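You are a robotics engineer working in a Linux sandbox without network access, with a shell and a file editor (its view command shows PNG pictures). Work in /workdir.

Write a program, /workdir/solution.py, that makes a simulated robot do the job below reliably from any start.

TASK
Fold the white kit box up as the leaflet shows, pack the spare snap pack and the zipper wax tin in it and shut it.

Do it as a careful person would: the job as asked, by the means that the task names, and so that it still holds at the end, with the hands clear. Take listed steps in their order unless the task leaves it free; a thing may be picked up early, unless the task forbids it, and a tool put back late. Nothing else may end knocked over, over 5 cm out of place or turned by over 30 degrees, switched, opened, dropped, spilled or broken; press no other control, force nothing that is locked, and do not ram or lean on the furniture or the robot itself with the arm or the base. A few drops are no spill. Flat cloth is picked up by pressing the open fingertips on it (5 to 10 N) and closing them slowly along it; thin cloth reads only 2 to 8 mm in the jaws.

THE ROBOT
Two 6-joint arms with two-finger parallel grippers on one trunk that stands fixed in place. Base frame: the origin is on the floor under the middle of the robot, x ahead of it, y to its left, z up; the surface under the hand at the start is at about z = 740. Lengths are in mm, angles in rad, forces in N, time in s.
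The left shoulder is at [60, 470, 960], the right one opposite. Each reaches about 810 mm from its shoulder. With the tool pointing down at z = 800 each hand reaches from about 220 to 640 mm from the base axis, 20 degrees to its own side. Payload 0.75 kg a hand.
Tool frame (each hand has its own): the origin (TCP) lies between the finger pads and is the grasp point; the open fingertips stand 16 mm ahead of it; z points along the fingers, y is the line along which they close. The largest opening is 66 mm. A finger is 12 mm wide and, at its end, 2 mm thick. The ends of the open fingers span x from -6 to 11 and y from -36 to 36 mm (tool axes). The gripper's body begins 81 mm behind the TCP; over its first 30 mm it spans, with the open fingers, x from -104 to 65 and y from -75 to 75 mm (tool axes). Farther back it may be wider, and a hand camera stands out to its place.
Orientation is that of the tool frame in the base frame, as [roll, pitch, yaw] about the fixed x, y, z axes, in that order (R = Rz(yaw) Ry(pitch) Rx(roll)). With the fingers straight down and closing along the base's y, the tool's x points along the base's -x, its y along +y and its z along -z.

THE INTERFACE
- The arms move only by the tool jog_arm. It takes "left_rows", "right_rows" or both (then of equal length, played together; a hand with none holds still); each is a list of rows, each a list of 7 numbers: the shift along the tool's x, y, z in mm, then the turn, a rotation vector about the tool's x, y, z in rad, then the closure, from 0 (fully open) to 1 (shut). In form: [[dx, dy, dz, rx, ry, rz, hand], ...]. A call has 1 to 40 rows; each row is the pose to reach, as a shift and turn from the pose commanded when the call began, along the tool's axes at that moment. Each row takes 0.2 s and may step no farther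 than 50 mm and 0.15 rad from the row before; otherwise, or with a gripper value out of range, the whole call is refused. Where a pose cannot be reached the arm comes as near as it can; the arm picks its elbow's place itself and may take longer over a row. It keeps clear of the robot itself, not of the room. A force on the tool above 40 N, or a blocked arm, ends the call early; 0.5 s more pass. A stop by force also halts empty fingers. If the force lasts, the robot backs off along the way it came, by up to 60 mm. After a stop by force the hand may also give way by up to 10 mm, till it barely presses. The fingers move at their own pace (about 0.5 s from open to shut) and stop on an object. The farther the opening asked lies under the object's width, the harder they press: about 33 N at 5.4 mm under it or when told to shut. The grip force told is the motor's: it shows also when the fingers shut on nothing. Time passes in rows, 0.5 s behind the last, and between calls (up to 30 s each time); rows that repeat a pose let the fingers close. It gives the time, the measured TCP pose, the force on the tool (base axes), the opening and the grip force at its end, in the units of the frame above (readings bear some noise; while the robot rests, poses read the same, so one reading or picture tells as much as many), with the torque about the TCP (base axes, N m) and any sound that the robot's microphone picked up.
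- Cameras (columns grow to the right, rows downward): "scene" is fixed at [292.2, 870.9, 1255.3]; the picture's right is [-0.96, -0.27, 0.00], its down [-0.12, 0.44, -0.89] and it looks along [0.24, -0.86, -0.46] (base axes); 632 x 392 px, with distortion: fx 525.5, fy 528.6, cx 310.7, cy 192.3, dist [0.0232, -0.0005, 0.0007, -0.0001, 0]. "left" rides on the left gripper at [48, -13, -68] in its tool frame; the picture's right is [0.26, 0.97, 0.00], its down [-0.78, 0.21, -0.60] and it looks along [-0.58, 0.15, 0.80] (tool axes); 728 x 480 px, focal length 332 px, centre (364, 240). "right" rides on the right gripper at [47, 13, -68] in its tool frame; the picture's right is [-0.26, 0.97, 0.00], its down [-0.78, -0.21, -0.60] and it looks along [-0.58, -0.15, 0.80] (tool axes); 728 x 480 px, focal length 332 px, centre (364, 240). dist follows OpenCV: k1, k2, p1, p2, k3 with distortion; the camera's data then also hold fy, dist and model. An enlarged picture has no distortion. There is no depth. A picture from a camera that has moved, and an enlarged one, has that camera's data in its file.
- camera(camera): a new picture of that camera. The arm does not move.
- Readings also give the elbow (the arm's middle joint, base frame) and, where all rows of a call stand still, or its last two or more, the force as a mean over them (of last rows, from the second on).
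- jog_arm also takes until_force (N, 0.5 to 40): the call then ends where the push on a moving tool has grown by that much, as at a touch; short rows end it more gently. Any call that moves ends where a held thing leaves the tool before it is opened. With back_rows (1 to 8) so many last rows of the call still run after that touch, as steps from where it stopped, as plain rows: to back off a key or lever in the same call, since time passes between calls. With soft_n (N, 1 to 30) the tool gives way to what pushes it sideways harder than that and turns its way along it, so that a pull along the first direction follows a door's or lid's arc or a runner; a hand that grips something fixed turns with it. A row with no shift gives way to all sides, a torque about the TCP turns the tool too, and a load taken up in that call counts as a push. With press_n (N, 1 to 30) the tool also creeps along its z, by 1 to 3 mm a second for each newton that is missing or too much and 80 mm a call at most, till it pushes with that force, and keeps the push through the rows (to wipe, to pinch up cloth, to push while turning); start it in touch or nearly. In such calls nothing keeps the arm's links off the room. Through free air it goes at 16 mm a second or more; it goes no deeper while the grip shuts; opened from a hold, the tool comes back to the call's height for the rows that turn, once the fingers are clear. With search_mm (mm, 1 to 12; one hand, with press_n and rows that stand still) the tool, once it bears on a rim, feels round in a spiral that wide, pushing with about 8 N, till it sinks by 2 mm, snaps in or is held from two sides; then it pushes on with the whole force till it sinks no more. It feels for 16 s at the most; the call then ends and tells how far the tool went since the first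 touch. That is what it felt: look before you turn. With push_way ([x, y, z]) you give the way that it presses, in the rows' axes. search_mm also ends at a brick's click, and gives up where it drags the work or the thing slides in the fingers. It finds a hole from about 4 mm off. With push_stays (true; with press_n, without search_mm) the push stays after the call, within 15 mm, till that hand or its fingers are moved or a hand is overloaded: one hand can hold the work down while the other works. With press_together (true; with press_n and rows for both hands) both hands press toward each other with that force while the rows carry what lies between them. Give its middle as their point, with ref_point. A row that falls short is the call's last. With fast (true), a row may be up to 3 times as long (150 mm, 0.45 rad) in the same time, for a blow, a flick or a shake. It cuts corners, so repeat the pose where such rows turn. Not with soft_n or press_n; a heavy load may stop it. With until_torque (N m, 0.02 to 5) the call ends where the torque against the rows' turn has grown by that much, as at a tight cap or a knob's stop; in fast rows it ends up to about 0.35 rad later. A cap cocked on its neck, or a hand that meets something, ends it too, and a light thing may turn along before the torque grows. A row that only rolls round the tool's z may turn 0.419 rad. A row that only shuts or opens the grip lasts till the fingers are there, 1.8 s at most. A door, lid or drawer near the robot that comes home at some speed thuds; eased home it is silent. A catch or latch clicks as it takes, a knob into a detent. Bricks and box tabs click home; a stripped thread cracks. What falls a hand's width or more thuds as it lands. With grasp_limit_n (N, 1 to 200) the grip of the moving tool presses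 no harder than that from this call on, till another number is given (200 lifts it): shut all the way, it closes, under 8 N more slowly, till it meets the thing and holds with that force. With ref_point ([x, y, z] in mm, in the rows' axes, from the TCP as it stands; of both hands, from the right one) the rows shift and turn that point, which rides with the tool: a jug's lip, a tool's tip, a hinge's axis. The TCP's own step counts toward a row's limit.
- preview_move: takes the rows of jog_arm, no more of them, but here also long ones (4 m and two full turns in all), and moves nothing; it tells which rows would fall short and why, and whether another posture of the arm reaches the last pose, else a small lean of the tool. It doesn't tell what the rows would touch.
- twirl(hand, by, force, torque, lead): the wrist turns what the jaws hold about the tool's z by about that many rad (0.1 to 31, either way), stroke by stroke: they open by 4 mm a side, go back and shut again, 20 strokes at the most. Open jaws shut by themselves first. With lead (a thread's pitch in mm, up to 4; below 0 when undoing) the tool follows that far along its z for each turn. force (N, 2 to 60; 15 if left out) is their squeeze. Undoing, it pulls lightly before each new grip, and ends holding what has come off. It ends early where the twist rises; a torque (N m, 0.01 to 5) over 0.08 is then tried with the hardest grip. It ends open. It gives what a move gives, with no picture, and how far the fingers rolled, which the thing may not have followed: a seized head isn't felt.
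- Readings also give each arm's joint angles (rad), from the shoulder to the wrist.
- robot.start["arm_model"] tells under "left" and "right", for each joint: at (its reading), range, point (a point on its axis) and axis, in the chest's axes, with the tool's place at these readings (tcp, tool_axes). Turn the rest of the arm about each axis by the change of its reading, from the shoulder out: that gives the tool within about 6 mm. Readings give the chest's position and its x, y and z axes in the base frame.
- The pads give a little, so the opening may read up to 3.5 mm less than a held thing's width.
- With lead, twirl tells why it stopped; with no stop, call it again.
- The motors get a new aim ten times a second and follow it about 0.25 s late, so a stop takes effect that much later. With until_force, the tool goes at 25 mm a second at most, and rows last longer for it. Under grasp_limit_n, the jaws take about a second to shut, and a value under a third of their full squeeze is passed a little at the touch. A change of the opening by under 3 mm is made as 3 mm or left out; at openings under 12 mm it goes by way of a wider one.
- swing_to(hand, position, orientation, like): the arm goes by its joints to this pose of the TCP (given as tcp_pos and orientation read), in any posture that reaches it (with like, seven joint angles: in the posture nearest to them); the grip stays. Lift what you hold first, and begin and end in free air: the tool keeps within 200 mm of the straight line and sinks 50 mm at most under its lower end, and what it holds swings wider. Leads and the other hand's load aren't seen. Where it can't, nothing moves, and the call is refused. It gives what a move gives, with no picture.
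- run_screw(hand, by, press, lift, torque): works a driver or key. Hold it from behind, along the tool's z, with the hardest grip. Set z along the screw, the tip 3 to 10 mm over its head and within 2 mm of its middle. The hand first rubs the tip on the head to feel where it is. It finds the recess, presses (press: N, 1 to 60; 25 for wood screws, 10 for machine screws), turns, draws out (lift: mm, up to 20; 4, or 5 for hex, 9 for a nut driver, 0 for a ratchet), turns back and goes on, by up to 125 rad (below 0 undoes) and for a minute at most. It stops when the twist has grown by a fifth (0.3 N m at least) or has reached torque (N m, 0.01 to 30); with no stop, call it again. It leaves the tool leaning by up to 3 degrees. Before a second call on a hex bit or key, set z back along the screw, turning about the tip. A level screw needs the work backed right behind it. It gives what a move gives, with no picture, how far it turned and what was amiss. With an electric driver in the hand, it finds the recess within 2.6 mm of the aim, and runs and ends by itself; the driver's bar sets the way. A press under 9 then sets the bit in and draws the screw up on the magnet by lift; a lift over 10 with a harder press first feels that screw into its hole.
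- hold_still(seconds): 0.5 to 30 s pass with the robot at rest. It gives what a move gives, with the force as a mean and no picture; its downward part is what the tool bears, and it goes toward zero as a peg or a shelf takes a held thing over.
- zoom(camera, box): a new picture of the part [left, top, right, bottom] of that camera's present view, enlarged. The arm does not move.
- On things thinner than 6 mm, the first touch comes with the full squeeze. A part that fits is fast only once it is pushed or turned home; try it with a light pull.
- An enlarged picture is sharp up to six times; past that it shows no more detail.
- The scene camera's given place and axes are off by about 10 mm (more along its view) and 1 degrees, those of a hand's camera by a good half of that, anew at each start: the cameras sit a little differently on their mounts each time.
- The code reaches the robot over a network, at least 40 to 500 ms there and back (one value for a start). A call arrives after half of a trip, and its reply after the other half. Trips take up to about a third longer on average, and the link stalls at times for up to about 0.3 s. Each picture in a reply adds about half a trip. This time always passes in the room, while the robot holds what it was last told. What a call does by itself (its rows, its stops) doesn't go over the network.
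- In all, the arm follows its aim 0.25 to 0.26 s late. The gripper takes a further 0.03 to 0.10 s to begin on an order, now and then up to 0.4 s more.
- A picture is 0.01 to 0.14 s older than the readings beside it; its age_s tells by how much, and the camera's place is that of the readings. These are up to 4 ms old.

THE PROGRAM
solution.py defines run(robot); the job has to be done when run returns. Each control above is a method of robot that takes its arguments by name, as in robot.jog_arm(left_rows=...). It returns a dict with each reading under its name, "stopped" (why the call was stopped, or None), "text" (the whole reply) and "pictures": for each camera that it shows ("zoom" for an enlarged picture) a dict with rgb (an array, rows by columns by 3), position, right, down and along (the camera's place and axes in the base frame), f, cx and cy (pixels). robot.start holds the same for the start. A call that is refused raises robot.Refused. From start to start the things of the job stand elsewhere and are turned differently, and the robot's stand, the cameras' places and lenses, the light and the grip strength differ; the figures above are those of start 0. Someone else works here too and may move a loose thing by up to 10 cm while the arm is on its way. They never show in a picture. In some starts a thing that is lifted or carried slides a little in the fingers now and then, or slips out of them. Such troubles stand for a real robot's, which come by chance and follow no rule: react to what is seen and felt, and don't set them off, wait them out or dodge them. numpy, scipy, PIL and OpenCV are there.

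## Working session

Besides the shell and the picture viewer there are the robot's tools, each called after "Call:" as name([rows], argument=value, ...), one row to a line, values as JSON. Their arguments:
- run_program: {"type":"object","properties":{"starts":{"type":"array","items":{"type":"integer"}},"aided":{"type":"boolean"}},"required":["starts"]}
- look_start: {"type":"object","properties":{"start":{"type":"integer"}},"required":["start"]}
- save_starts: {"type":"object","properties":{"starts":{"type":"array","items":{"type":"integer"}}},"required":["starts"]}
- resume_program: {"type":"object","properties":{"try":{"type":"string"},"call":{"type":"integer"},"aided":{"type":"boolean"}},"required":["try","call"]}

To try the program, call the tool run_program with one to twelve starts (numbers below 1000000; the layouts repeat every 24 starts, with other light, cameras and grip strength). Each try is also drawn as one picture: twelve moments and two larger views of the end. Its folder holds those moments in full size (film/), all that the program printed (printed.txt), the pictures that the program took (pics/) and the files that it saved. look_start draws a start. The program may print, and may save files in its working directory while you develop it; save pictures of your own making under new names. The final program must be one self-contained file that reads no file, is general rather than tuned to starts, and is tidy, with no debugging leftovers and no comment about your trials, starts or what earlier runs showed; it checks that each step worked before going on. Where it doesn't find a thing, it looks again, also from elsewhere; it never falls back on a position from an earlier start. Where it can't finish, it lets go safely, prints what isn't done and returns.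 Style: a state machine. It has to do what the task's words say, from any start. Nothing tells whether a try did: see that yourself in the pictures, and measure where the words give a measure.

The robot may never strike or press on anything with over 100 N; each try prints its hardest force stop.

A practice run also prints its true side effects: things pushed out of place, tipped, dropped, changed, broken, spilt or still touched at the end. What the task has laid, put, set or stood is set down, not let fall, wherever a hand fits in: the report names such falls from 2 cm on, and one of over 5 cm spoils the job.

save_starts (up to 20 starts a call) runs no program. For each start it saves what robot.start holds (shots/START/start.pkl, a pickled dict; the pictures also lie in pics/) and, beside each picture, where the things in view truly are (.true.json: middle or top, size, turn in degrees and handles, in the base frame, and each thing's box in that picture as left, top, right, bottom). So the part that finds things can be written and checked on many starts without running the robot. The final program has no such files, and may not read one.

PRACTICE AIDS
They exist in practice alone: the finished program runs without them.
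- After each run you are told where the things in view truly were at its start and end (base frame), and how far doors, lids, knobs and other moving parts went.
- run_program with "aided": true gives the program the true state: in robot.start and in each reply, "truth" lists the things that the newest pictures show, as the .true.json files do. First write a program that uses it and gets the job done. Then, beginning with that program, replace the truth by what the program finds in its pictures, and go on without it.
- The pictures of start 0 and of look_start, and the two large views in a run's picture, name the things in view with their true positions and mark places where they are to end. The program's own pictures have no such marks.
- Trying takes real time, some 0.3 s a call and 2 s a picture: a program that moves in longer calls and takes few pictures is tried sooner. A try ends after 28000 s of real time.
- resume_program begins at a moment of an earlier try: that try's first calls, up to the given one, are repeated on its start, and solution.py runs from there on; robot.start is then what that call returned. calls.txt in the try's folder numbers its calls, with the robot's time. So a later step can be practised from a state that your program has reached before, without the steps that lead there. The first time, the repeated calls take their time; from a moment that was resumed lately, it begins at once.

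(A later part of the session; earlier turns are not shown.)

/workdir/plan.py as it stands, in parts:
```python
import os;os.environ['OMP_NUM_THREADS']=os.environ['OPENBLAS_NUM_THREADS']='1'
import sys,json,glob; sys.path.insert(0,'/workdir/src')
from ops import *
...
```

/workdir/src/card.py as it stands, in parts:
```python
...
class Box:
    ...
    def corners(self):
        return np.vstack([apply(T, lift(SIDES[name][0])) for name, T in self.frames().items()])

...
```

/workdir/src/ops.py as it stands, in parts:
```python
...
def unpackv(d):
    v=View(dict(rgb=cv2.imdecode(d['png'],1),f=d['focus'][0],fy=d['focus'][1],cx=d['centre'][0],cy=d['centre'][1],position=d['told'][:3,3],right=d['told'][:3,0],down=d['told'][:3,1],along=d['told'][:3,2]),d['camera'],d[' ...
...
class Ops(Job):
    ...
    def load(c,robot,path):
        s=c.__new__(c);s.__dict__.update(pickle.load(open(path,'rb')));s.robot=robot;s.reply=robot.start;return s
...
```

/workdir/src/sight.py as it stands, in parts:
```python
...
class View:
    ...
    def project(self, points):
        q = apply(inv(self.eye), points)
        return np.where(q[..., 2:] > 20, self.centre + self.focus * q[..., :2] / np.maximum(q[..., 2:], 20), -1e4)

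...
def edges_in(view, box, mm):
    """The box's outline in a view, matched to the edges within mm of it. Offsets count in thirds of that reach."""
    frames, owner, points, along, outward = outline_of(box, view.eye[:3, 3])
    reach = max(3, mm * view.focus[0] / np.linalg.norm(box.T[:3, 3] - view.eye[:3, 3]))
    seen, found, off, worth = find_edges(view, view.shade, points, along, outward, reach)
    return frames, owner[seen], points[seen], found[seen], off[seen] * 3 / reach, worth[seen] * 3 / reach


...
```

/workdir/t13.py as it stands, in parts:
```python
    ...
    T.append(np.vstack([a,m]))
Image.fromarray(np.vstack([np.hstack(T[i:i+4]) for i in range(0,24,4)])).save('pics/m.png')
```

```bash
cd /workdir; grep -v "^#== state" runs/058_start5/printed.txt | cut -c1-220 | head -130
```

```text
#-- finding the box 1 call 0
misfits [0.1 0.7 1.1 0.9 1.6 1.8 2.  2.4 2.3 0.6 1.7] room 0.6 263 363
look #35 t=81  fit 0.97 moved [ 0.4 -0.   0. ] tilt 0 true-est [-3.1 -1.9 -1. ] items [-6. -3.] [-6. -0.]
#-- folding ('side', -1) 1 call 35
#slide [314.8  50. ] -89
  ~ 42 zipper wax tin [332.0, -231.0, 749.0] -> [312.0, -257.0, 749.0] tilt 0
  searched 0.0866721177432543 0.9497751124437781
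look #50 t=108  fit 0.95 moved [ 67.  -94.9  44.9] tilt 0 true-est [-3.8 -1.1 -0.5] items [-6. -1.] [-6.  1.]
#slide [314.8  50. ] -89
  searched 0.12305168170631665 0.8958502847843776
look #64 t=127  fit 0.90 moved [ 19.4 -44.   13.9] tilt 0 true-est [-4.2  0.  -0.4] items [-6. -1.] [-6.  0.]
  holder right [ 15. -10.] pitch 58
    probe s-=154 e--=-55 e-+=-55 tilt 0 true-est [-2.2 -4.  -1.4] gap 66.1 F [-4.8 10.8  8.1] err [ 0.5  1.8 -0.2]
look #87 t=170 s-=90 e--=-28 e-+=-28 fit 0.82 moved [ 1.5 -3.7 -0.6] tilt 0 true-est [-3.7 -0.3 -0.8] items [-6. -1.] [-6. -0.]
#-- folding ('side', 1) 1 call 87
#carry [314.8  50. ] -89
look #102 t=190 s-=90 e--=-28 e-+=-28 fit 0.83 moved [ 2.4  0.3 -0. ] tilt 0 true-est [-3.2  0.7 -0.5] items [-6. -0.] [-6. -0.]
  holder left [-45.  -5.] pitch 58
    probe s-=90 e--=-28 e-+=-28 s+=148 e+-=-32 e++=-32 tilt 0 true-est [0.8 5.7 4.5] gap 66.1 F [ -6.6 -14.9   9.5] err [ 0.6 -2.8 -0.7]
look #128 t=241 s-=90 e--=-28 e-+=-28 s+=86 e+-=-15 e++=-15 fit 0.77 moved [1.1 4.5 5. ] tilt 0 true-est [-3.3  0.2 -0.5] items [-6. -1.] [-6. -0.]
#-- folding ('ear', -1, 1) 1 call 128
  holder right [ 60. 153.] pitch 75
look #153 t=293 back=-1 s-=84 e--=-28 e-+=93 s+=86 e+-=-15 e++=-15 fit 0.75 moved [-0.7  3.3 -2. ] tilt 0 true-est [-3.6 -0.1 -0.5] items [-6. -0.] [-6. -0.]
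#-- folding ('ear', -1, -1) 1 call 153
  holder right [ 60. 153.] pitch 75
look #180 t=347 back=-1 s-=84 e--=94 e-+=93 s+=86 e+-=-15 e++=-15 fit 0.76 moved [-1.2 -1.  -0.4] tilt 0 true-est [-3.4 -0.  -0.1] items [-6. -1.] [-6.  0.]
#-- folding ('ear', 1, 1) 1 call 180
  holder left [-60. 153.] pitch 75
look #205 t=400 back=-1 s-=84 e--=94 e-+=93 s+=84 e+-=-15 e++=92 fit 0.76 moved [ 0.9 -5.8  3. ] tilt 0 true-est [-3.3  0.7 -0.1] items [-6. -1.] [-6. -0.]
#-- folding ('ear', 1, -1) 1 call 205
  holder left [-54. 155.] pitch 85
look #229 t=447 s-=84 e--=94 e-+=93 s+=85 e+-=93 e++=92 fit 0.79 moved [ 0.2 -0.6  0.2] tilt 0 true-est [-3.5  1.3 -0.2] items [-6. -1.] [-6. -0.]
#-- folding front 1 call 229
#carry [319.1  20. ] -7
look #245 t=469 s-=89 e--=94 e-+=93 s+=85 e+-=93 e++=92 fit 0.88 moved [ 0.6 -0.3 -0.2] tilt 0 true-est [-2.7  0.3 -0.3] items [-6. -1.] [-6.  0.]
  holder left [ 46. -15.] pitch 66
    probe front=85 top=1 inner=1 s-=89 e--=94 e-+=93 s+=85 e+-=93 e++=92 tilt 0 true-est [-1.7  4.3 -1.3] gap 66.1 F [-5.4 -6.8  1.6] err [-2.6 -1.7 -3.5]
look #269 t=519 front=45 top=1 inner=1 s-=89 e--=94 e-+=93 s+=85 e+-=93 e++=92 fit 0.86 moved [ 1.   5.6 -0.5] tilt 0 true-est [-2.7  0.7 -0.8] items [-6. -1.] None
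#-- rolling the front wall 1 call 269
  holder left [11. 40.] pitch 42
    probe front=90 top=75 inner=94 tilt 0 true-est [-2.7  1.7 -0.8] gap 15.8 F [ -6.5 -14.9   5.8] err None
  ! 283 ['heard: click, click']
    probe front=90 top=80 inner=100 tilt 0 true-est [-1.7  1.7 -0.8] gap 8.5 F [ -9.8 -19.2   8.3] err None
look #295 t=566 front=90 top=80 inner=99 fit 0.82 moved [0.4 2.5 0. ] tilt 0 true-est [-2.1 -0.8 -0.8] items [-6. -1.] [-6.  0.]
#-- locking the tabs 1 call 295
  holder left [  3. -62.] pitch 90
look #306 t=581 front=90 top=89 inner=90 fit 0.83 moved [ 0.1 -0.1 -0. ] tilt 0 true-est [-2.2 -0.7 -0.8] items [-6. -1.] [-6. -0.]
#-- folding ('wing', -1) 1 call 306
#carry [443.3   0. ] 91
look #319 t=601 front=90 top=89 inner=90 fit 0.72 moved [-0.8 -0.9 -0.2] tilt 0 true-est [-2.5 -1.1 -0.4] items [-6. -3.] [-6.  0.]
  holder left [  4. 161.] pitch 50
    probe front=90 top=89 inner=90 w-=166 tilt 0 true-est [-2.5 -0.1 -1.4] gap 66.1 F [-1.6 -5.3  5. ] err [0.2 0.7 0.4]
look #341 t=643 front=90 top=89 inner=90 w-=98 fit 0.72 moved [-0.7  1.8 -0.4] tilt 0 true-est [-1.8 -0.9 -1. ] items [-4. -2.] [-6. -0.]
#-- folding ('wing', 1) 1 call 341
  holder right [ -5. 151.] pitch 50
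    probe front=90 top=89 inner=90 w-=98 w+=164 tilt 0 true-est [-1.8 -2.9  0. ] gap 65.7 F [-1.9  4.6  4.2] err [ 0.4 -1.   0.7]
look #365 t=688 front=90 top=89 inner=90 w-=98 w+=96 fit 0.74 moved [ 6.3 -5.4  0.7] tilt 0 true-est [-3.2 -0.6 -0.7] items [-5. -2.] [-6. -0.]
#-- folding flap 1 call 365
#carry [385.8 -50. ] 21
look #379 t=712 front=90 top=89 inner=90 w-=98 w+=96 fit 0.78 moved [-2.2  1.5 -0.1] tilt 0 true-est [-3.6 -2.5 -0.5] items [-5. -2.] [-6. -1.]
  holder right [ 36. 159.] pitch 66
    probe front=90 top=89 inner=90 flap=112 w-=98 w+=96 tilt 0 true-est [-2.6 -4.5 -0.5] gap 65.9 F [-4.6  6.9  3.9] err [-1.9  0.5  0.1]
look #405 t=761 front=90 top=89 inner=90 flap=61 w-=98 w+=96 fit 0.75 moved [ 2.3 -4.2  0.5] tilt 0 true-est [-3.9 -2.3 -1. ] items [-5. -2.] [-6. -0.]
#-- folding back 1 call 405
  holder right [-0. 15.] pitch 58
    probe front=90 top=89 inner=90 back=89 lid=9 flap=61 w-=98 w+=96 tilt 0 true-est [-2.9 -5.3  0. ] gap 65.9 F [-4.8  5.3  0.6] err [-2.1  1.  -1.1]
look #429 t=815 front=90 top=89 inner=90 back=39 flap=58 w-=98 w+=96 fit 0.68 moved [  5.6 -10.1   0.4] tilt 0 true-est [-4.5 -0.2 -0.3] items [-4. -2.] [-6. -2.]
#-- packing the spare snap pack 1 call 429
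    aim True [0.5 0.4 0.5]
    probe front=90 top=89 inner=90 back=39 flap=58 w-=98 w+=96 tilt 0 true-est [-4.5 -0.2 -0.3] gap 45.0 F [6.9 3.2 0.1] err [ 0.3 -0.3  0.3]
  ~ 439 spare snap pack [488.0, -234.0, 749.0] -> [487.0, -233.0, 819.0] tilt 1
  ~ 440 spare snap pack [487.0, -233.0, 819.0] -> [360.0, -73.0, 820.0] tilt 0
  ~ 441 spare snap pack [360.0, -73.0, 820.0] -> [356.0, -70.0, 759.0] tilt 0
    probe front=90 top=89 inner=90 back=39 flap=58 w-=98 w+=96 tilt 0 true-est [-4.5 -1.2 -0.3] gap 45.0 F [-0.9 -1.8  7.2] err [ 1.  -0.4  0.6]
look #453 t=845 front=90 top=89 inner=90 back=39 flap=58 w-=98 w+=96 fit 0.70 moved [-0.4  0.  -0. ] tilt 0 true-est [-4.1 -1.2 -0.3] items [-3. -2.] [-6. -3.]
#-- packing the zipper wax tin 1 call 453
    aim True [-2.8 -2.4  0. ]
    probe front=90 top=89 inner=90 back=39 flap=58 w-=98 w+=96 tilt 0 true-est [-4.1 -1.2 -0.3] gap 48.4 F [-0.8  1.   4.3] err [ 0.5 -1.  -0.5]
  ~ 463 zipper wax tin [312.0, -257.0, 749.0] -> [311.0, -256.0, 820.0] tilt 0
  ~ 464 zipper wax tin [311.0, -256.0, 820.0] -> [419.0, -50.0, 818.0] tilt 0
  ~ 466 zipper wax tin [423.0, -47.0, 820.0] -> [422.0, -48.0, 761.0] tilt 0
    probe front=90 top=89 inner=90 back=39 flap=58 w-=98 w+=96 tilt 0 true-est [-4.1 -1.2 -0.3] gap 48.4 F [-0.1 -1.9  7.8] err [-1.9 -0.2 -0.3]
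look #476 t=876 front=90 top=89 inner=90 back=39 flap=58 w-=98 w+=96 fit 0.68 moved [0.5 0.4 0. ] tilt 0 true-est [-4.5 -1.6 -0.3] items [-3. -2.] [-4. -2.]
#-- lowering the lid 1 call 476
  ~ 483 white kit box [387.0, -64.0, 741.0] -> [417.0, -139.0, 741.0] tilt 0
  ~ 483 spare snap pack [359.0, -73.0, 752.0] -> [387.0, -146.0, 752.0] tilt 0
  ~ 483 zipper wax tin [420.0, -48.0, 752.0] -> [448.0, -120.0, 752.0] tilt 0
    probe front=90 top=89 inner=90 back=70 lid=3 flap=58 w-=98 w+=96 tilt 0 true-est [ 25.5 -76.6  -0.3] gap 0.0 F [-4.4  7.4  2.2] err [-4.1  0.3 -2.6]
#-- tucking the flap in 1 call 489
  searched 0.1336405529953917 0.005050505050505051
look #494 t=901 front=90 top=89 inner=90 back=70 lid=3 flap=58 w-=98 w+=96 fit 0.13 moved [ 3.1 -6.  -0.7] tilt 0 true-est [ 22.3 -71.7   1.3] items [-4. -4.] [-4. -5.]
    probe front=90 top=89 inner=90 back=70 lid=3 flap=58 w-=98 w+=96 tilt 0 true-est [ 22.3 -71.7   1.3] gap 0.0 F [-5.8 -4.7  0.8] err [1.3 1.4 0.4]
  ~ 500 white kit box [417.0, -140.0, 741.0] -> [440.0, -212.0, 742.0] tilt 0
  ~ 500 spare snap pack [387.0, -147.0, 752.0] -> [410.0, -219.0, 752.0] tilt 0
  ~ 500 zipper wax tin [449.0, -121.0, 752.0] -> [472.0, -193.0, 752.0] tilt 0
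  ~ 501 white kit box [440.0, -212.0, 742.0] -> [454.0, -256.0, 741.0] tilt 0
  ~ 501 spare snap pack [410.0, -219.0, 752.0] -> [425.0, -263.0, 752.0] tilt 0
  ~ 501 zipper wax tin [472.0, -193.0, 752.0] -> [487.0, -237.0, 752.0] tilt 0
    probe front=90 top=89 inner=90 back=35 flap=61 w-=98 w+=96 tilt 0 true-est [  59.3 -187.7   -0.7] gap 0.0 F [-4.2  5.8  2.2] err [-4.  -0.5 -2.6]
  searched 0.0374331550802139 0.0
look #508 t=925 front=90 top=89 inner=90 back=35 flap=61 w-=98 w+=96 fit 0.04 moved [-2.8 -5.4 -1.3] tilt 0 true-est [  62.1 -182.3    0.6] items None None
    probe front=90 top=89 inner=90 back=36 flap=61 w-=98 w+=96 tilt 0 true-est [  62.1 -182.3    0.6] gap 0.0 F [-4.7  7.8  1.7] err [-3.9  0.  -2.9]
#-- tucking the flap in 2 call 512
  searched 0.04279279279279279 0.0
look #517 t=949 front=90 top=89 inner=90 back=36 flap=61 w-=98 w+=96 fit 0.04 moved [ 0.8 -1.   1.7] tilt 0 true-est [  61.3 -181.3   -1.1] items None None
    probe front=90 top=89 inner=90 back=36 flap=61 w-=98 w+=96 tilt 0 true-est [  61.3 -181.3   -1.1] gap 0.0 F [-7.2 -4.6  2. ] err [-0.3  0.3 -0.3]
    probe front=90 top=89 inner=90 back=37 flap=61 w-=98 w+=96 tilt 0 true-est [  62.3 -182.3   -1.1] gap 0.0 F [-2.2  4.3  2.5] err [-2.9 -0.9 -1.7]
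  searched 0.02278481012658228 0.0
look #530 t=982 front=90 top=89 inner=90 back=37 flap=61 w-=98 w+=96 fit 0.02 moved [ 1.4 -0.7 -0.8] tilt 0 true-est [  60.9 -181.7   -0.3] items None None
    probe front=90 top=89 inner=90 back=37 flap=61 w-=98 w+=96 tilt 0 true-est [  60.9 -181.7   -0.3] gap 0.0 F [-3.7  6.3  1.6] err [-4.5  0.5 -2.7]
#-- tucking the flap in 3 call 534
  searched 0.03282275711159737 0.0
look #539 t=1005 front=90 top=89 inner=90 back=37 flap=61 w-=98 w+=96 fit 0.03 moved [-0.3 -0.8  0.4] tilt 0 true-est [  61.2 -180.8   -0.6] items None None
    probe front=90 top=89 inner=90 back=37 flap=61 w-=98 w+=96 tilt 0 true-est [  61.2 -180.8   -0.6] gap 0.0 F [-6.8 -5.3  1.6] err [-1.   1.  -0.5]
    probe front=90 top=89 inner=90 back=36 flap=61 w-=98 w+=96 tilt 0 true-est [  61.2 -180.8   -0.6] gap 0.0 F [-3.7  6.3  4. ] err [-3.5 -1.2 -1.5]
  searched 0.02680965147453083 0.0
look #552 t=1037 front=90 top=89 inner=90 back=37 lid=1 flap=61 w-=98 w+=96 fit 0.03 moved [ 0.1 -0.3  0. ] tilt 0 true-est [  61.1 -180.6   -0.7] items None None
    probe front=90 top=89 inner=90 back=37 flap=61 w-=98 w+=96 tilt 0 true-est [  61.1 -180.6   -0.7] gap 0.0 F [-4.4  7.   1.2] err [-3.6 -0.  -3.1]
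#-- tucking the flap in 4 call 556
  searched 0.033112582781456956 0.0
look #561 t=1060 front=90 top=89 inner=90 back=37 flap=61 w-=98 w+=96 fit 0.03 moved [ 0.5 -0.1 -0. ] tilt 0 true-est [  60.6 -180.5   -0.7] items None None
    probe front=90 top=89 inner=90 back=37 flap=61 w-=98 w+=96 tilt 0 true-est [  60.6 -180.5   -0.7] gap 0.0 F [-6.6 -5.1  1.6] err [-0.3  0.1 -0.3]
    probe front=90 top=89 inner=90 back=35 lid=2 flap=61 w-=98 w+=96 tilt 0 true-est [  60.6 -180.5   -0.7] gap 0.0 F [-5.4  8.5  2.7] err [-3.   0.  -2.4]
  searched 0.02518891687657431 0.0
look #574 t=1092 front=90 top=89 inner=90 back=36 lid=1 flap=61 w-=98 w+=96 fit 0.03 moved [-0.4 -0.   0.1] tilt 0 true-est [  61.1 -180.5   -0.8] items None None
    probe front=90 top=89 inner=90 back=37 flap=61 w-=98 w+=96 tilt 0 true-est [  61.1 -180.5   -0.8] gap 0.0 F [-4.4  7.1  1.1] err [-4.   0.3 -2.3]
#-- tucking the flap in 5 call 578
  searched 0.03275109170305677 0.0
look #583 t=1115 front=90 top=89 inner=90 back=37 flap=61 w-=98 w+=96 fit 0.03 moved [ 0.1  0.2 -0.1] tilt 0 true-est [  60.9 -180.7   -0.7] items None None
    probe front=90 top=89 inner=90 back=36 flap=61 w-=98 w+=96 tilt 0 true-est [  60.9 -180.7   -0.7] gap 0.0 F [-5.6 -4.8  1.2] err [-0.1  0.3 -0.4]
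```

View /workdir/runs/058_start5/film.png

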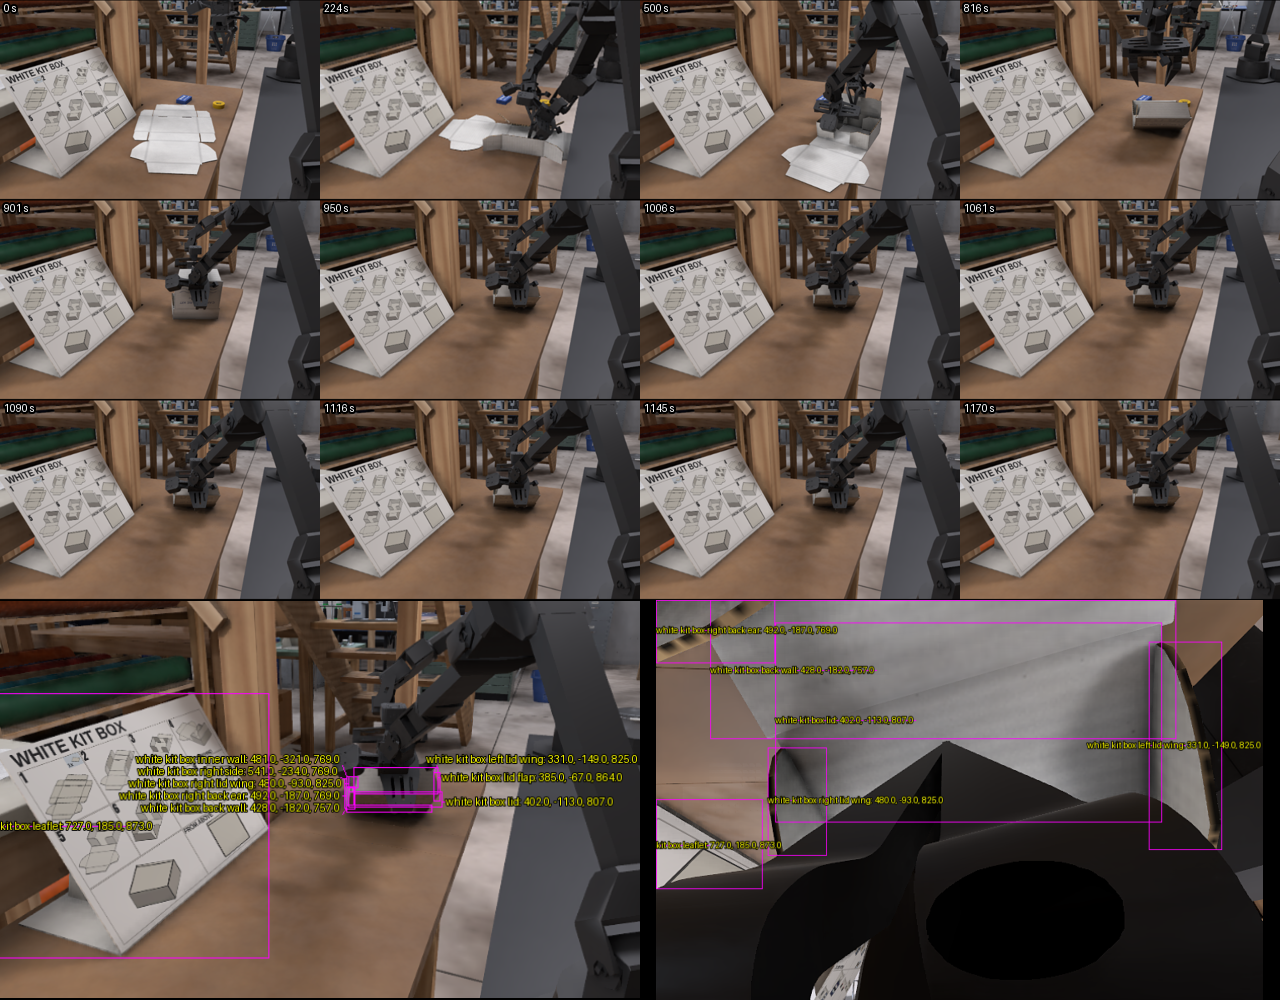

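```bash
cd /workdir; cat > brief.py <<'E'
import sys,re,os
for d in sys.argv[1:]:
    f=d+'/log.txt' if os.path.exists(d+'/log.txt') else d+'/printed.txt'
    out=[];prev={}
    for l in open(f):
        l=l.rstrip()
        if l.startswith('#--'):
            m=re.match(r'#-- (.*) (\d+) call (\d+)',l);w=re.sub(r"folding |[(),' ]|packing the |the ",'',m[1])[:10];out.append(f"| {w}"+(f'#{m[2]}' if m[2]!='1' else '')+f'@{m[3]}')
        elif l.startswith(('#carry','#slide','#fetch','#search')): out.append(l.split()[0][1:].upper())
        elif l.startswith('In state'): out.append('<'+l[9:]+'>')
        elif l.startswith('look'):
            A=dict(re.findall(r'([a-z+-]+)=(-?\d+)',l.split('est:')[0]));A.pop('t');ch=[f'{k}={v}' for k,v in A.items() if abs(int(v)-int(prev.get(k,0)))>3];prev|=A
            out+=ch
            if 'est:' in l:
                E=dict(re.findall(r'([a-z+-]+)=(-?\d+)',l.split('est:')[1]));out+=[f'(est {k}={v})' for k,v in E.items() if abs(int(v)-int(prev.get(k,v)))>4]
            m=re.search(r'fit ([\d.]+)',l)
            if m and float(m[1])<.6: out.append('fit'+m[1])
        elif l.startswith('  !'): out.append('!'+l.split("['")[-1].split('["')[-1][:38].replace('heard: ',''))
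        elif l.startswith('  ~') and 'white' in l: out.append('~box')
        elif l.startswith(('END','Not done','Trace')): out.append(l[:200])
    print(d[5:],' '.join(out)[:int(os.environ.get('W',1500))])
E
python brief.py runs/058_start{15,0,1,2,3}
```

```text
058_start15 | findingbox@0 | side-1@34 SLIDE s-=90 e--=-30 e-+=-30 | side1@75 CARRY s+=84 e+-=-7 e++=-7 | ear-11@117 s-=84 e-+=92 | ear-1-1@143 e--=92 | ear11@170 e++=94 | ear1-1@197 e+-=92 | front@222 CARRY front=42 | rollingfro@264 !click, click'] front=90 top=80 inner=99 | lockingtab@292 | wing-1@303 CARRY w-=98 | wing1@345 w+=97 | flap@371 CARRY flap=60 | back@413 back=39 | sparesnapp@439 | zipperwaxt@464 <pack: the zipper wax tin is not to be seen.> | gettingoni@464 | zipperwaxt#2@473 <pack: the zipper wax tin is not to be seen.> | gettingoni#2@473 | zipperwaxt#3@482 <pack: the zipper wax tin is not to be seen.> | gettingoni#3@482 | zipperwaxt#4@491 <pack: the zipper wax tin is not to be seen.> | gettingoni#4@491 | zipperwaxt#5@500 <pack: the zipper wax tin is not to be seen.> | gettingoni#5@500 | zipperwaxt#6@509 Traceback (most recent call last):
058_start0 | findingbox@0 | side-1@32 SLIDE s-=87 e--=-16 e-+=-16 | side1@71 CARRY s+=84 e+-=-5 e++=-5 | ear-11@110 e-+=94 | ear-1-1@136 e--=93 | ear11@162 e++=93 | ear1-1@186 e+-=95 | front@212 CARRY front=46 | rollingfro@251 !click, click'] front=90 top=79 inner=100 | lockingtab@277 top=83 inner=96 | wing-1@288 CARRY w-=96 | wing1@328 w+=99 | flap@352 CARRY flap=60 | back@393 back=40 | sparesnapp@415 | zipperwaxt@439 | loweringli@461 ~box | tuckingfla@472 back=70 fit0.12 ~box ~box back=33 lid=-1 fit0.02 | tuckingfla#2@493 fit0.05 !right hand out of reach, approached as !right hand out of reach, approached as !right hand out of reach, approached as !right hand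 out of reach, approached as !right hand out of reach, approached as !left hand out of reach, approached as  !left hand out of reach, approached as  !left hand out of reach, approached as  !left hand out of reach, approached as  ~box !right hand out of reach, approached as back=30 w-=77 w+=88 fit0.02 !left hand out of reach, approached as  !left hand out of reach, approached as  !left hand out of reach, approached as  !left hand out of reach, approached as  | tuckingfla#3@521 flap=53 fit0.03 !right hand out of reach, approached as !right hand out of reach, approached as !right hand out of reach, approached as !right hand out of reach, approached as !right hand out of reach, approached as !left hand out of reach, approached as  !left hand out of reach, approached as  !left hand out of reach, approached as  !left hand out of reach, 
058_start1 | findingbox@0 | side-1@33 SLIDE SLIDE SLIDE SLIDE SLIDE SLIDE s-=88 e--=-21 e-+=-21 | side1@142 s+=87 e+-=-14 e++=-14 | ear-11@168 s-=84 e-+=93 | ear-1-1@193 e--=90 | ear11@220 e++=92 | ear1-1@246 e+-=90 | front@273 CARRY s-=89 front=44 | rollingfro@314 !click, click'] front=90 top=79 inner=100 | lockingtab@344 top=84 inner=96 | wing-1@357 CARRY w-=98 | wing1@399 w+=98 | flap@425 CARRY flap=61 | back@466 back=39 | sparesnapp@492 | zipperwaxt@520 <pack: the zipper wax tin is not to be seen.> | gettingoni@520 | zipperwaxt#2@529 <pack: the zipper wax tin is not to be seen.> | gettingoni#2@529 | zipperwaxt#3@538 <pack: the zipper wax tin is not to be seen.> | gettingoni#3@538 | zipperwaxt#4@547 <pack: the zipper wax tin is not to be seen.> | gettingoni#4@547 | zipperwaxt#5@556 <pack: the zipper wax tin is not to be seen.> | gettingoni#5@556 | zipperwaxt#6@565 Traceback (most recent call last):
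058_start2 | findingbox@0 | side-1@33 SLIDE SLIDE SLIDE SLIDE s-=83 | side1@113 s+=92 e+-=-36 e++=-36 | side-1#2@139 s-=89 e--=-21 e-+=-21 | ear-11@166 s-=83 e-+=93 | ear-1-1@193 e--=94 | ear11@218 s+=84 e++=94 | ear1-1@244 e+-=94 | front@271 CARRY s+=89 front=45 | rollingfro@311 !click, click'] front=90 top=79 inner=100 | lockingtab@340 top=91 inner=88 | wing-1@353 CARRY w-=99 | wing1@392 w+=96 | flap@418 CARRY flap=60 | back@458 back=40 | sparesnapp@484 | zipperwaxt@507 <pack: the zipper wax tin is not to be seen.> | gettingoni@507 | zipperwaxt#2@516 <pack: the zipper wax tin is not to be seen.> | gettingoni#2@516 | zipperwaxt#3@525 <pack: the zipper wax tin is not to be seen.> | gettingoni#3@525 | zipperwaxt#4@534 <pack: the zipper wax tin is not to be seen.> | gettingoni#4@534 | zipperwaxt#5@543 <pack: the zipper wax tin is not to be seen.> | gettingoni#5@543 | zipperwaxt#6@552 Traceback (most recent call last):
058_start3 | findingbox@0 | side-1@34 SLIDE s-=86 e--=-14 e-+=-14 | side1@73 CARRY s+=86 e+-=-13 e++=-13 | ear-11@110 e-+=93 | ear-1-1@134 e--=91 | ear11@159 e++=92 | ear1-1@184 e+-=94 | front@211 CARRY front=45 | rollingfro@253 !click, click'] front=90 top=80 inner=100 | lockingtab@279 top=85 inner=94 | wing-1@292 CARRY w-=100 | wing1@333 w+=93 | flap@359 CARRY flap=61 | back@401 back=39 flap=56 | sparesnapp@426 | zipperwaxt@447 | loweringli@473 ~box | tuckingfla@486 back=71 fit0.12 ~box ~box back=34 flap=61 fit0.04 | tuckingfla#2@507 fit0.04 <tuck: the hands have no room to shut the box.> | gettingoni@512 back=41 fit0.09 | loweringli#2@522 CARRY <lower: no hand can take the box there.> | gettingoni@522 fit0.14 | loweringli#3@532 CARRY <lower: no hand can take the box there.> | gettingoni#2@532 fit0.28 | loweringli#4@542 CARRY <lower: no hand can take the box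 there.> | gettingoni#3@542 fit0.28 | loweringli#5@552 CARRY <lower: no hand can take the box there.> | gettingoni#4@552 fit0.28 | loweringli#6@562 Traceback (most recent call last):
```

Call:
resume_program(try="058_start5", call=476, aided=true)

```text
start 5: the program ran to its end; ended at 936 s after 45 calls; force stops 0; side effects: none; picture: runs/059_start5/film.png
truly, at the start (base frame, mm): white kit box middle [453.0, -7.0, 741.0], turned 18.0 degrees; spare snap pack middle [487.0, -234.0, 749.0], turned 82.0 degrees; white kit box inside top [453.0, -5.0, 743.0], turned 18.0 degrees; zipper wax tin middle [332.0, -231.0, 749.0], turned -173.0 degrees; white kit box left back ear middle [316.0, 45.0, 741.0], turned to 0.0 degrees (shut 90.0, open 0.0); white kit box left side middle [345.0, -43.0, 741.0], turned to 0.0 degrees (shut 90.0, open 0.0); white kit box left lid wing middle [297.0, 137.0, 741.0], turned to 0.0 degrees (shut 90.0, open 0.0); white kit box back wall middle [423.0, 82.0, 741.0], turned to -0.0 degrees (shut 90.0, open 0.0); white kit box lid middle [395.0, 167.0, 741.0], turned to 0.0 degrees (shut 90.0, open 0.0); white kit box left front ear middle [374.0, -131.0, 741.0], turned to -0.0 degrees (shut 90.0, open 0.0); white kit box lid flap middle [368.0, 247.0, 741.0], turned to 0.0 degrees (shut 90.0, open 0.0); white kit box front wall middle [483.0, -97.0, 741.0], turned to -0.0 degrees (shut 90.0, open 0.0); white kit box inner wall middle [502.0, -155.0, 741.0], turned to -0.0 degrees (shut 90.0, open 0.0); white kit box wall top middle [493.0, -126.0, 741.0], turned to -0.0 degrees (shut 90.0, open 0.0); white kit box right back ear middle [532.0, 117.0, 741.0], turned to 0.0 degrees (shut 90.0, open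 0.0); white kit box right lid wing middle [491.0, 202.0, 741.0], turned to 0.0 degrees (shut 90.0, open 0.0)
truly, at the end (base frame, mm): white kit box middle [386.0, -61.0, 741.0], turned 22.0 degrees; white kit box wall top middle [410.0, -121.0, 797.0], turned to 88.9 degrees (shut 90.0, open 0.0); white kit box left lid wing middle [311.0, -86.0, 773.0], turned to 97.2 degrees (shut 90.0, open 0.0); white kit box left side middle [306.0, -93.0, 769.0], turned to 90.4 degrees (shut 90.0, open 0.0); white kit box front wall middle [411.0, -124.0, 769.0], turned to 89.5 degrees (shut 90.0, open 0.0); white kit box inner wall middle [408.0, -117.0, 770.0], turned to 90.3 degrees (shut 90.0, open 0.0); white kit box lid flap middle [406.0, -113.0, 768.0], turned to 85.0 degrees (shut 90.0, open 0.0); white kit box lid middle [384.0, -55.0, 794.0], turned to 94.8 degrees (shut 90.0, open 0.0); white kit box right front ear middle [463.0, -99.0, 769.0], turned to 89.6 degrees (shut 90.0, open 0.0); white kit box right back ear middle [416.0, 19.0, 769.0], turned to 89.5 degrees (shut 90.0, open 0.0); white kit box back wall middle [361.0, 2.0, 769.0], turned to 87.9 degrees (shut 90.0, open 0.0); white kit box right lid wing middle [459.0, -27.0, 773.0], turned to 95.9 degrees (shut 90.0, open 0.0); white kit box right side middle [467.0, -30.0, 769.0], turned to 89.7 degrees (shut 90.0, open 0.0); blue window panel middle [385.0, 565.0, 753.0], turned -90.0 degrees; kit box leaflet middle [727.0, 185.0, 873.0], turned -90.0 degrees
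truly, parts that move: white kit box left back ear turns from 90 (shut) to 0 (open) degrees: 0 at the start, -54.8 to 159 on the way, 92.6 at the end; white kit box left side turns from 90 (shut) to 0 (open) degrees: 0 at the start, 0 to 153.8 on the way, 90.4 at the end; white kit box left lid wing turns from 90 (shut) to 0 (open) degrees: 0 at the start, 0 to 166.5 on the way, 97.2 at the end; white kit box back wall turns from 90 (shut) to 0 (open) degrees: -0 at the start, -3.4 to 90.5 on the way, 87.9 at the end; white kit box lid turns from 90 (shut) to 0 (open) degrees: 0 at the start, -0.2 to 94.8 on the way, 94.8 at the end; white kit box left front ear turns from 90 (shut) to 0 (open) degrees: -0 at the start, -54.8 to 159.4 on the way, 89.6 at the end; white kit box lid flap turns from 90 (shut) to 0 (open) degrees: 0 at the start, 0 to 111.6 on the way, 85 at the end; white kit box front wall turns from 90 (shut) to 0 (open) degrees: -0 at the start, -0.5 to 90.4 on the way, 89.5 at the end
```

```bash
cd /workdir
ls runs/059_start5; cut -c1-200 runs/059_start5/log.txt
```

```text
calls.txt
film
film.png
log.txt
looks.pkl
pics
printed.txt
solution.py
state_476.pkl
state_491.pkl
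state_506.pkl
#== state lower call 476
#-- lowering the lid 1 call 476
    probe front=90 top=89 inner=90 back=84 lid=4 flap=58 w-=98 w+=96 tilt 0 true-est [-4.5 -0.6 -0.3] gap 0.0 F [-3.3  5.8  2. ] err [ 0.7  2.2 -0.8]
    probe front=90 top=89 inner=90 back=90 lid=27 flap=58 w-=98 w+=96 tilt 0 true-est [-4.5 -0.6 -0.3] gap 0.0 F [-4.3  6.1  4.6] err [1.1 1.6 2.4]
    probe front=90 top=89 inner=90 back=90 lid=56 flap=58 w-=98 w+=96 tilt 0 true-est [-4.5 -0.6 -0.3] gap 0.0 F [-4.5  7.9  3.4] err [1.3 0.7 3.2]
#== state tuck call 491
#-- tucking the flap in 1 call 491
look #495 t=901 front=90 top=89 inner=90 back=90 lid=56 flap=58 w-=98 w+=96 fit 0.63 moved [-1.1  0.8 -0. ] tilt 0 true-est [-3.4 -1.4 -0.3] items None None
    probe front=90 top=89 inner=90 back=90 lid=57 flap=96 w-=98 w+=96 tilt 0 true-est [-3.4 -1.4 -0.3] gap 0.0 F [ -8.  -11.7   2.2] err [ 1.3 -7.2 -3.8]
    probe front=90 top=89 inner=90 back=88 lid=76 flap=98 w-=98 w+=96 tilt 0 true-est [-3.4 -0.4  0.7] gap 0.0 F [-3.8  6.8  4.2] err [1.1 1.5 1.6]
look #506 t=912 front=90 top=89 inner=90 back=88 lid=76 flap=97 w-=98 w+=96 fit 0.70 moved [-0.3  0.9  0.7] tilt 0 true-est [-3.2 -1.3 -0. ] items None None
#== state shut call 506
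    probe front=90 top=89 inner=90 back=88 lid=89 flap=90 w-=98 w+=96 tilt 0 true-est [-3.2 -1.3 -0. ] gap 0.0 F [-3.5  5.7  5.9] err [1.2 0.1 3.4]
    probe front=90 top=89 inner=90 back=88 lid=94 flap=86 w-=97 w+=96 tilt 0 true-est [-4.2 -0.3 -0. ] gap 0.0 F [-3.2  4.7  4.8] err None
look #521 t=936 front=90 top=89 inner=90 back=88 lid=95 flap=85 w-=97 w+=96 fit 0.71 moved [ 0.4  0.1 -0.1] tilt 0 true-est [-4.6 -0.4  0.1] items None None
END done
```

View /workdir/runs/059_start5/film.png

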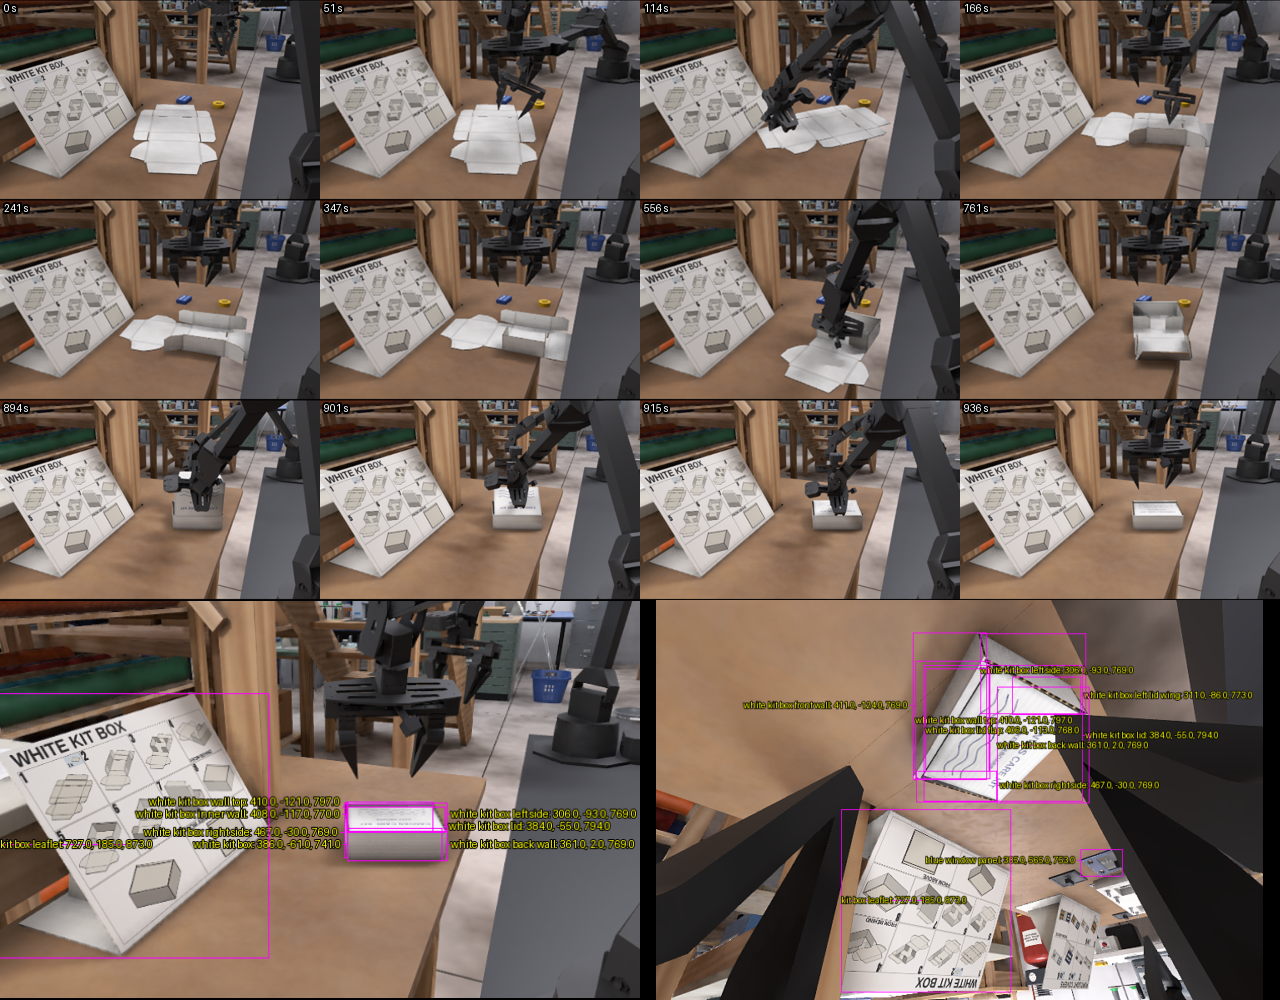

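```bash
cd /workdir; cat > lk.py <<'E'
import os;os.environ['OMP_NUM_THREADS']=os.environ['OPENBLAS_NUM_THREADS']='1'
import sys,glob; sys.path.insert(0,'/workdir/src')
from ops import *
cv2.setNumThreads(1)
def looks(run):
    f=open(f'/workdir/runs/{run}/looks.pkl','rb')
    while True:
        try: d=pickle.load(f)
        except EOFError: return
        d['run']=run;yield d
def vs(d): return [unpackv(v) for v in d['views']]
def draw(v,box=None,H=300,crop=None,edges=None):
    im=v.rgb[...,::-1].copy();k=1
    if crop is not None:
        p=v.project(crop);p=p[p[:,0]>-5000];lo=(p.min(0)-20).clip(0,v.size-20).astype(int);hi=np.maximum((p.max(0)+20).clip(0,v.size),lo+20).astype(int);im=im[lo[1]:hi[1],lo[0]:hi[0]]
    else: lo=np.zeros(2)
    k=min(H/im.shape[0],1.5*H/im.shape[1]);im=cv2.resize(im,None,fx=k,fy=k,interpolation=cv2.INTER_AREA)
    if box is not None:
        _,o,p,found,off,_=edges_in(v,box,2)
        for q,f,e in zip((v.project(p)-lo+.5)*k-.5,found,off): cv2.circle(im,tuple(int(round(c)) for c in q),1,(0,200,0) if f and abs(e)<1.5 else (0,0,255),-1)
    out=np.zeros((H,int(1.5*H),3),'u1');out[:im.shape[0],:im.shape[1]]=im[:H,:int(1.5*H)];return out
def sheet(rows,name='pics/m.png'): cv2.imwrite('/workdir/'+name,np.vstack([np.hstack(r) for r in rows]))
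E
python - <<'E'
from lk import *
L=list(looks('058_start5'));print([(i,d['n'],d['creases']) for i,d in enumerate(L)][:26])
sheet([[draw(v,L[i]['box'],290,L[i]['box'].corners()) for v in vs(L[i])] for i in (6,9,11,12)])
E
```

```text
[(0, 35, ()), (1, 50, ()), (2, 64, ()), (3, 87, (('side', -1),)), (4, 102, ()), (5, 128, (('side', 1),)), (6, 153, (('ear', -1, 1),)), (7, 180, (('ear', -1, -1),)), (8, 205, (('ear', 1, 1),)), (9, 229, (('ear', 1, -1),)), (10, 245, ()), (11, 269, ('front',)), (12, 295, ('front', 'top', 'inner')), (13, 306, ('front', 'top', 'inner')), (14, 319, ()), (15, 341, (('wing', -1),)), (16, 365, (('wing', 1),)), (17, 379, ()), (18, 405, ('flap',)), (19, 429, ('back',)), (20, 453, ()), (21, 476, ()), (22, 494, ('lid', 'flap')), (23, 508, ('lid', 'flap')), (24, 517, ('lid', 'flap')), (25, 530, ('lid', 'flap'))]
```

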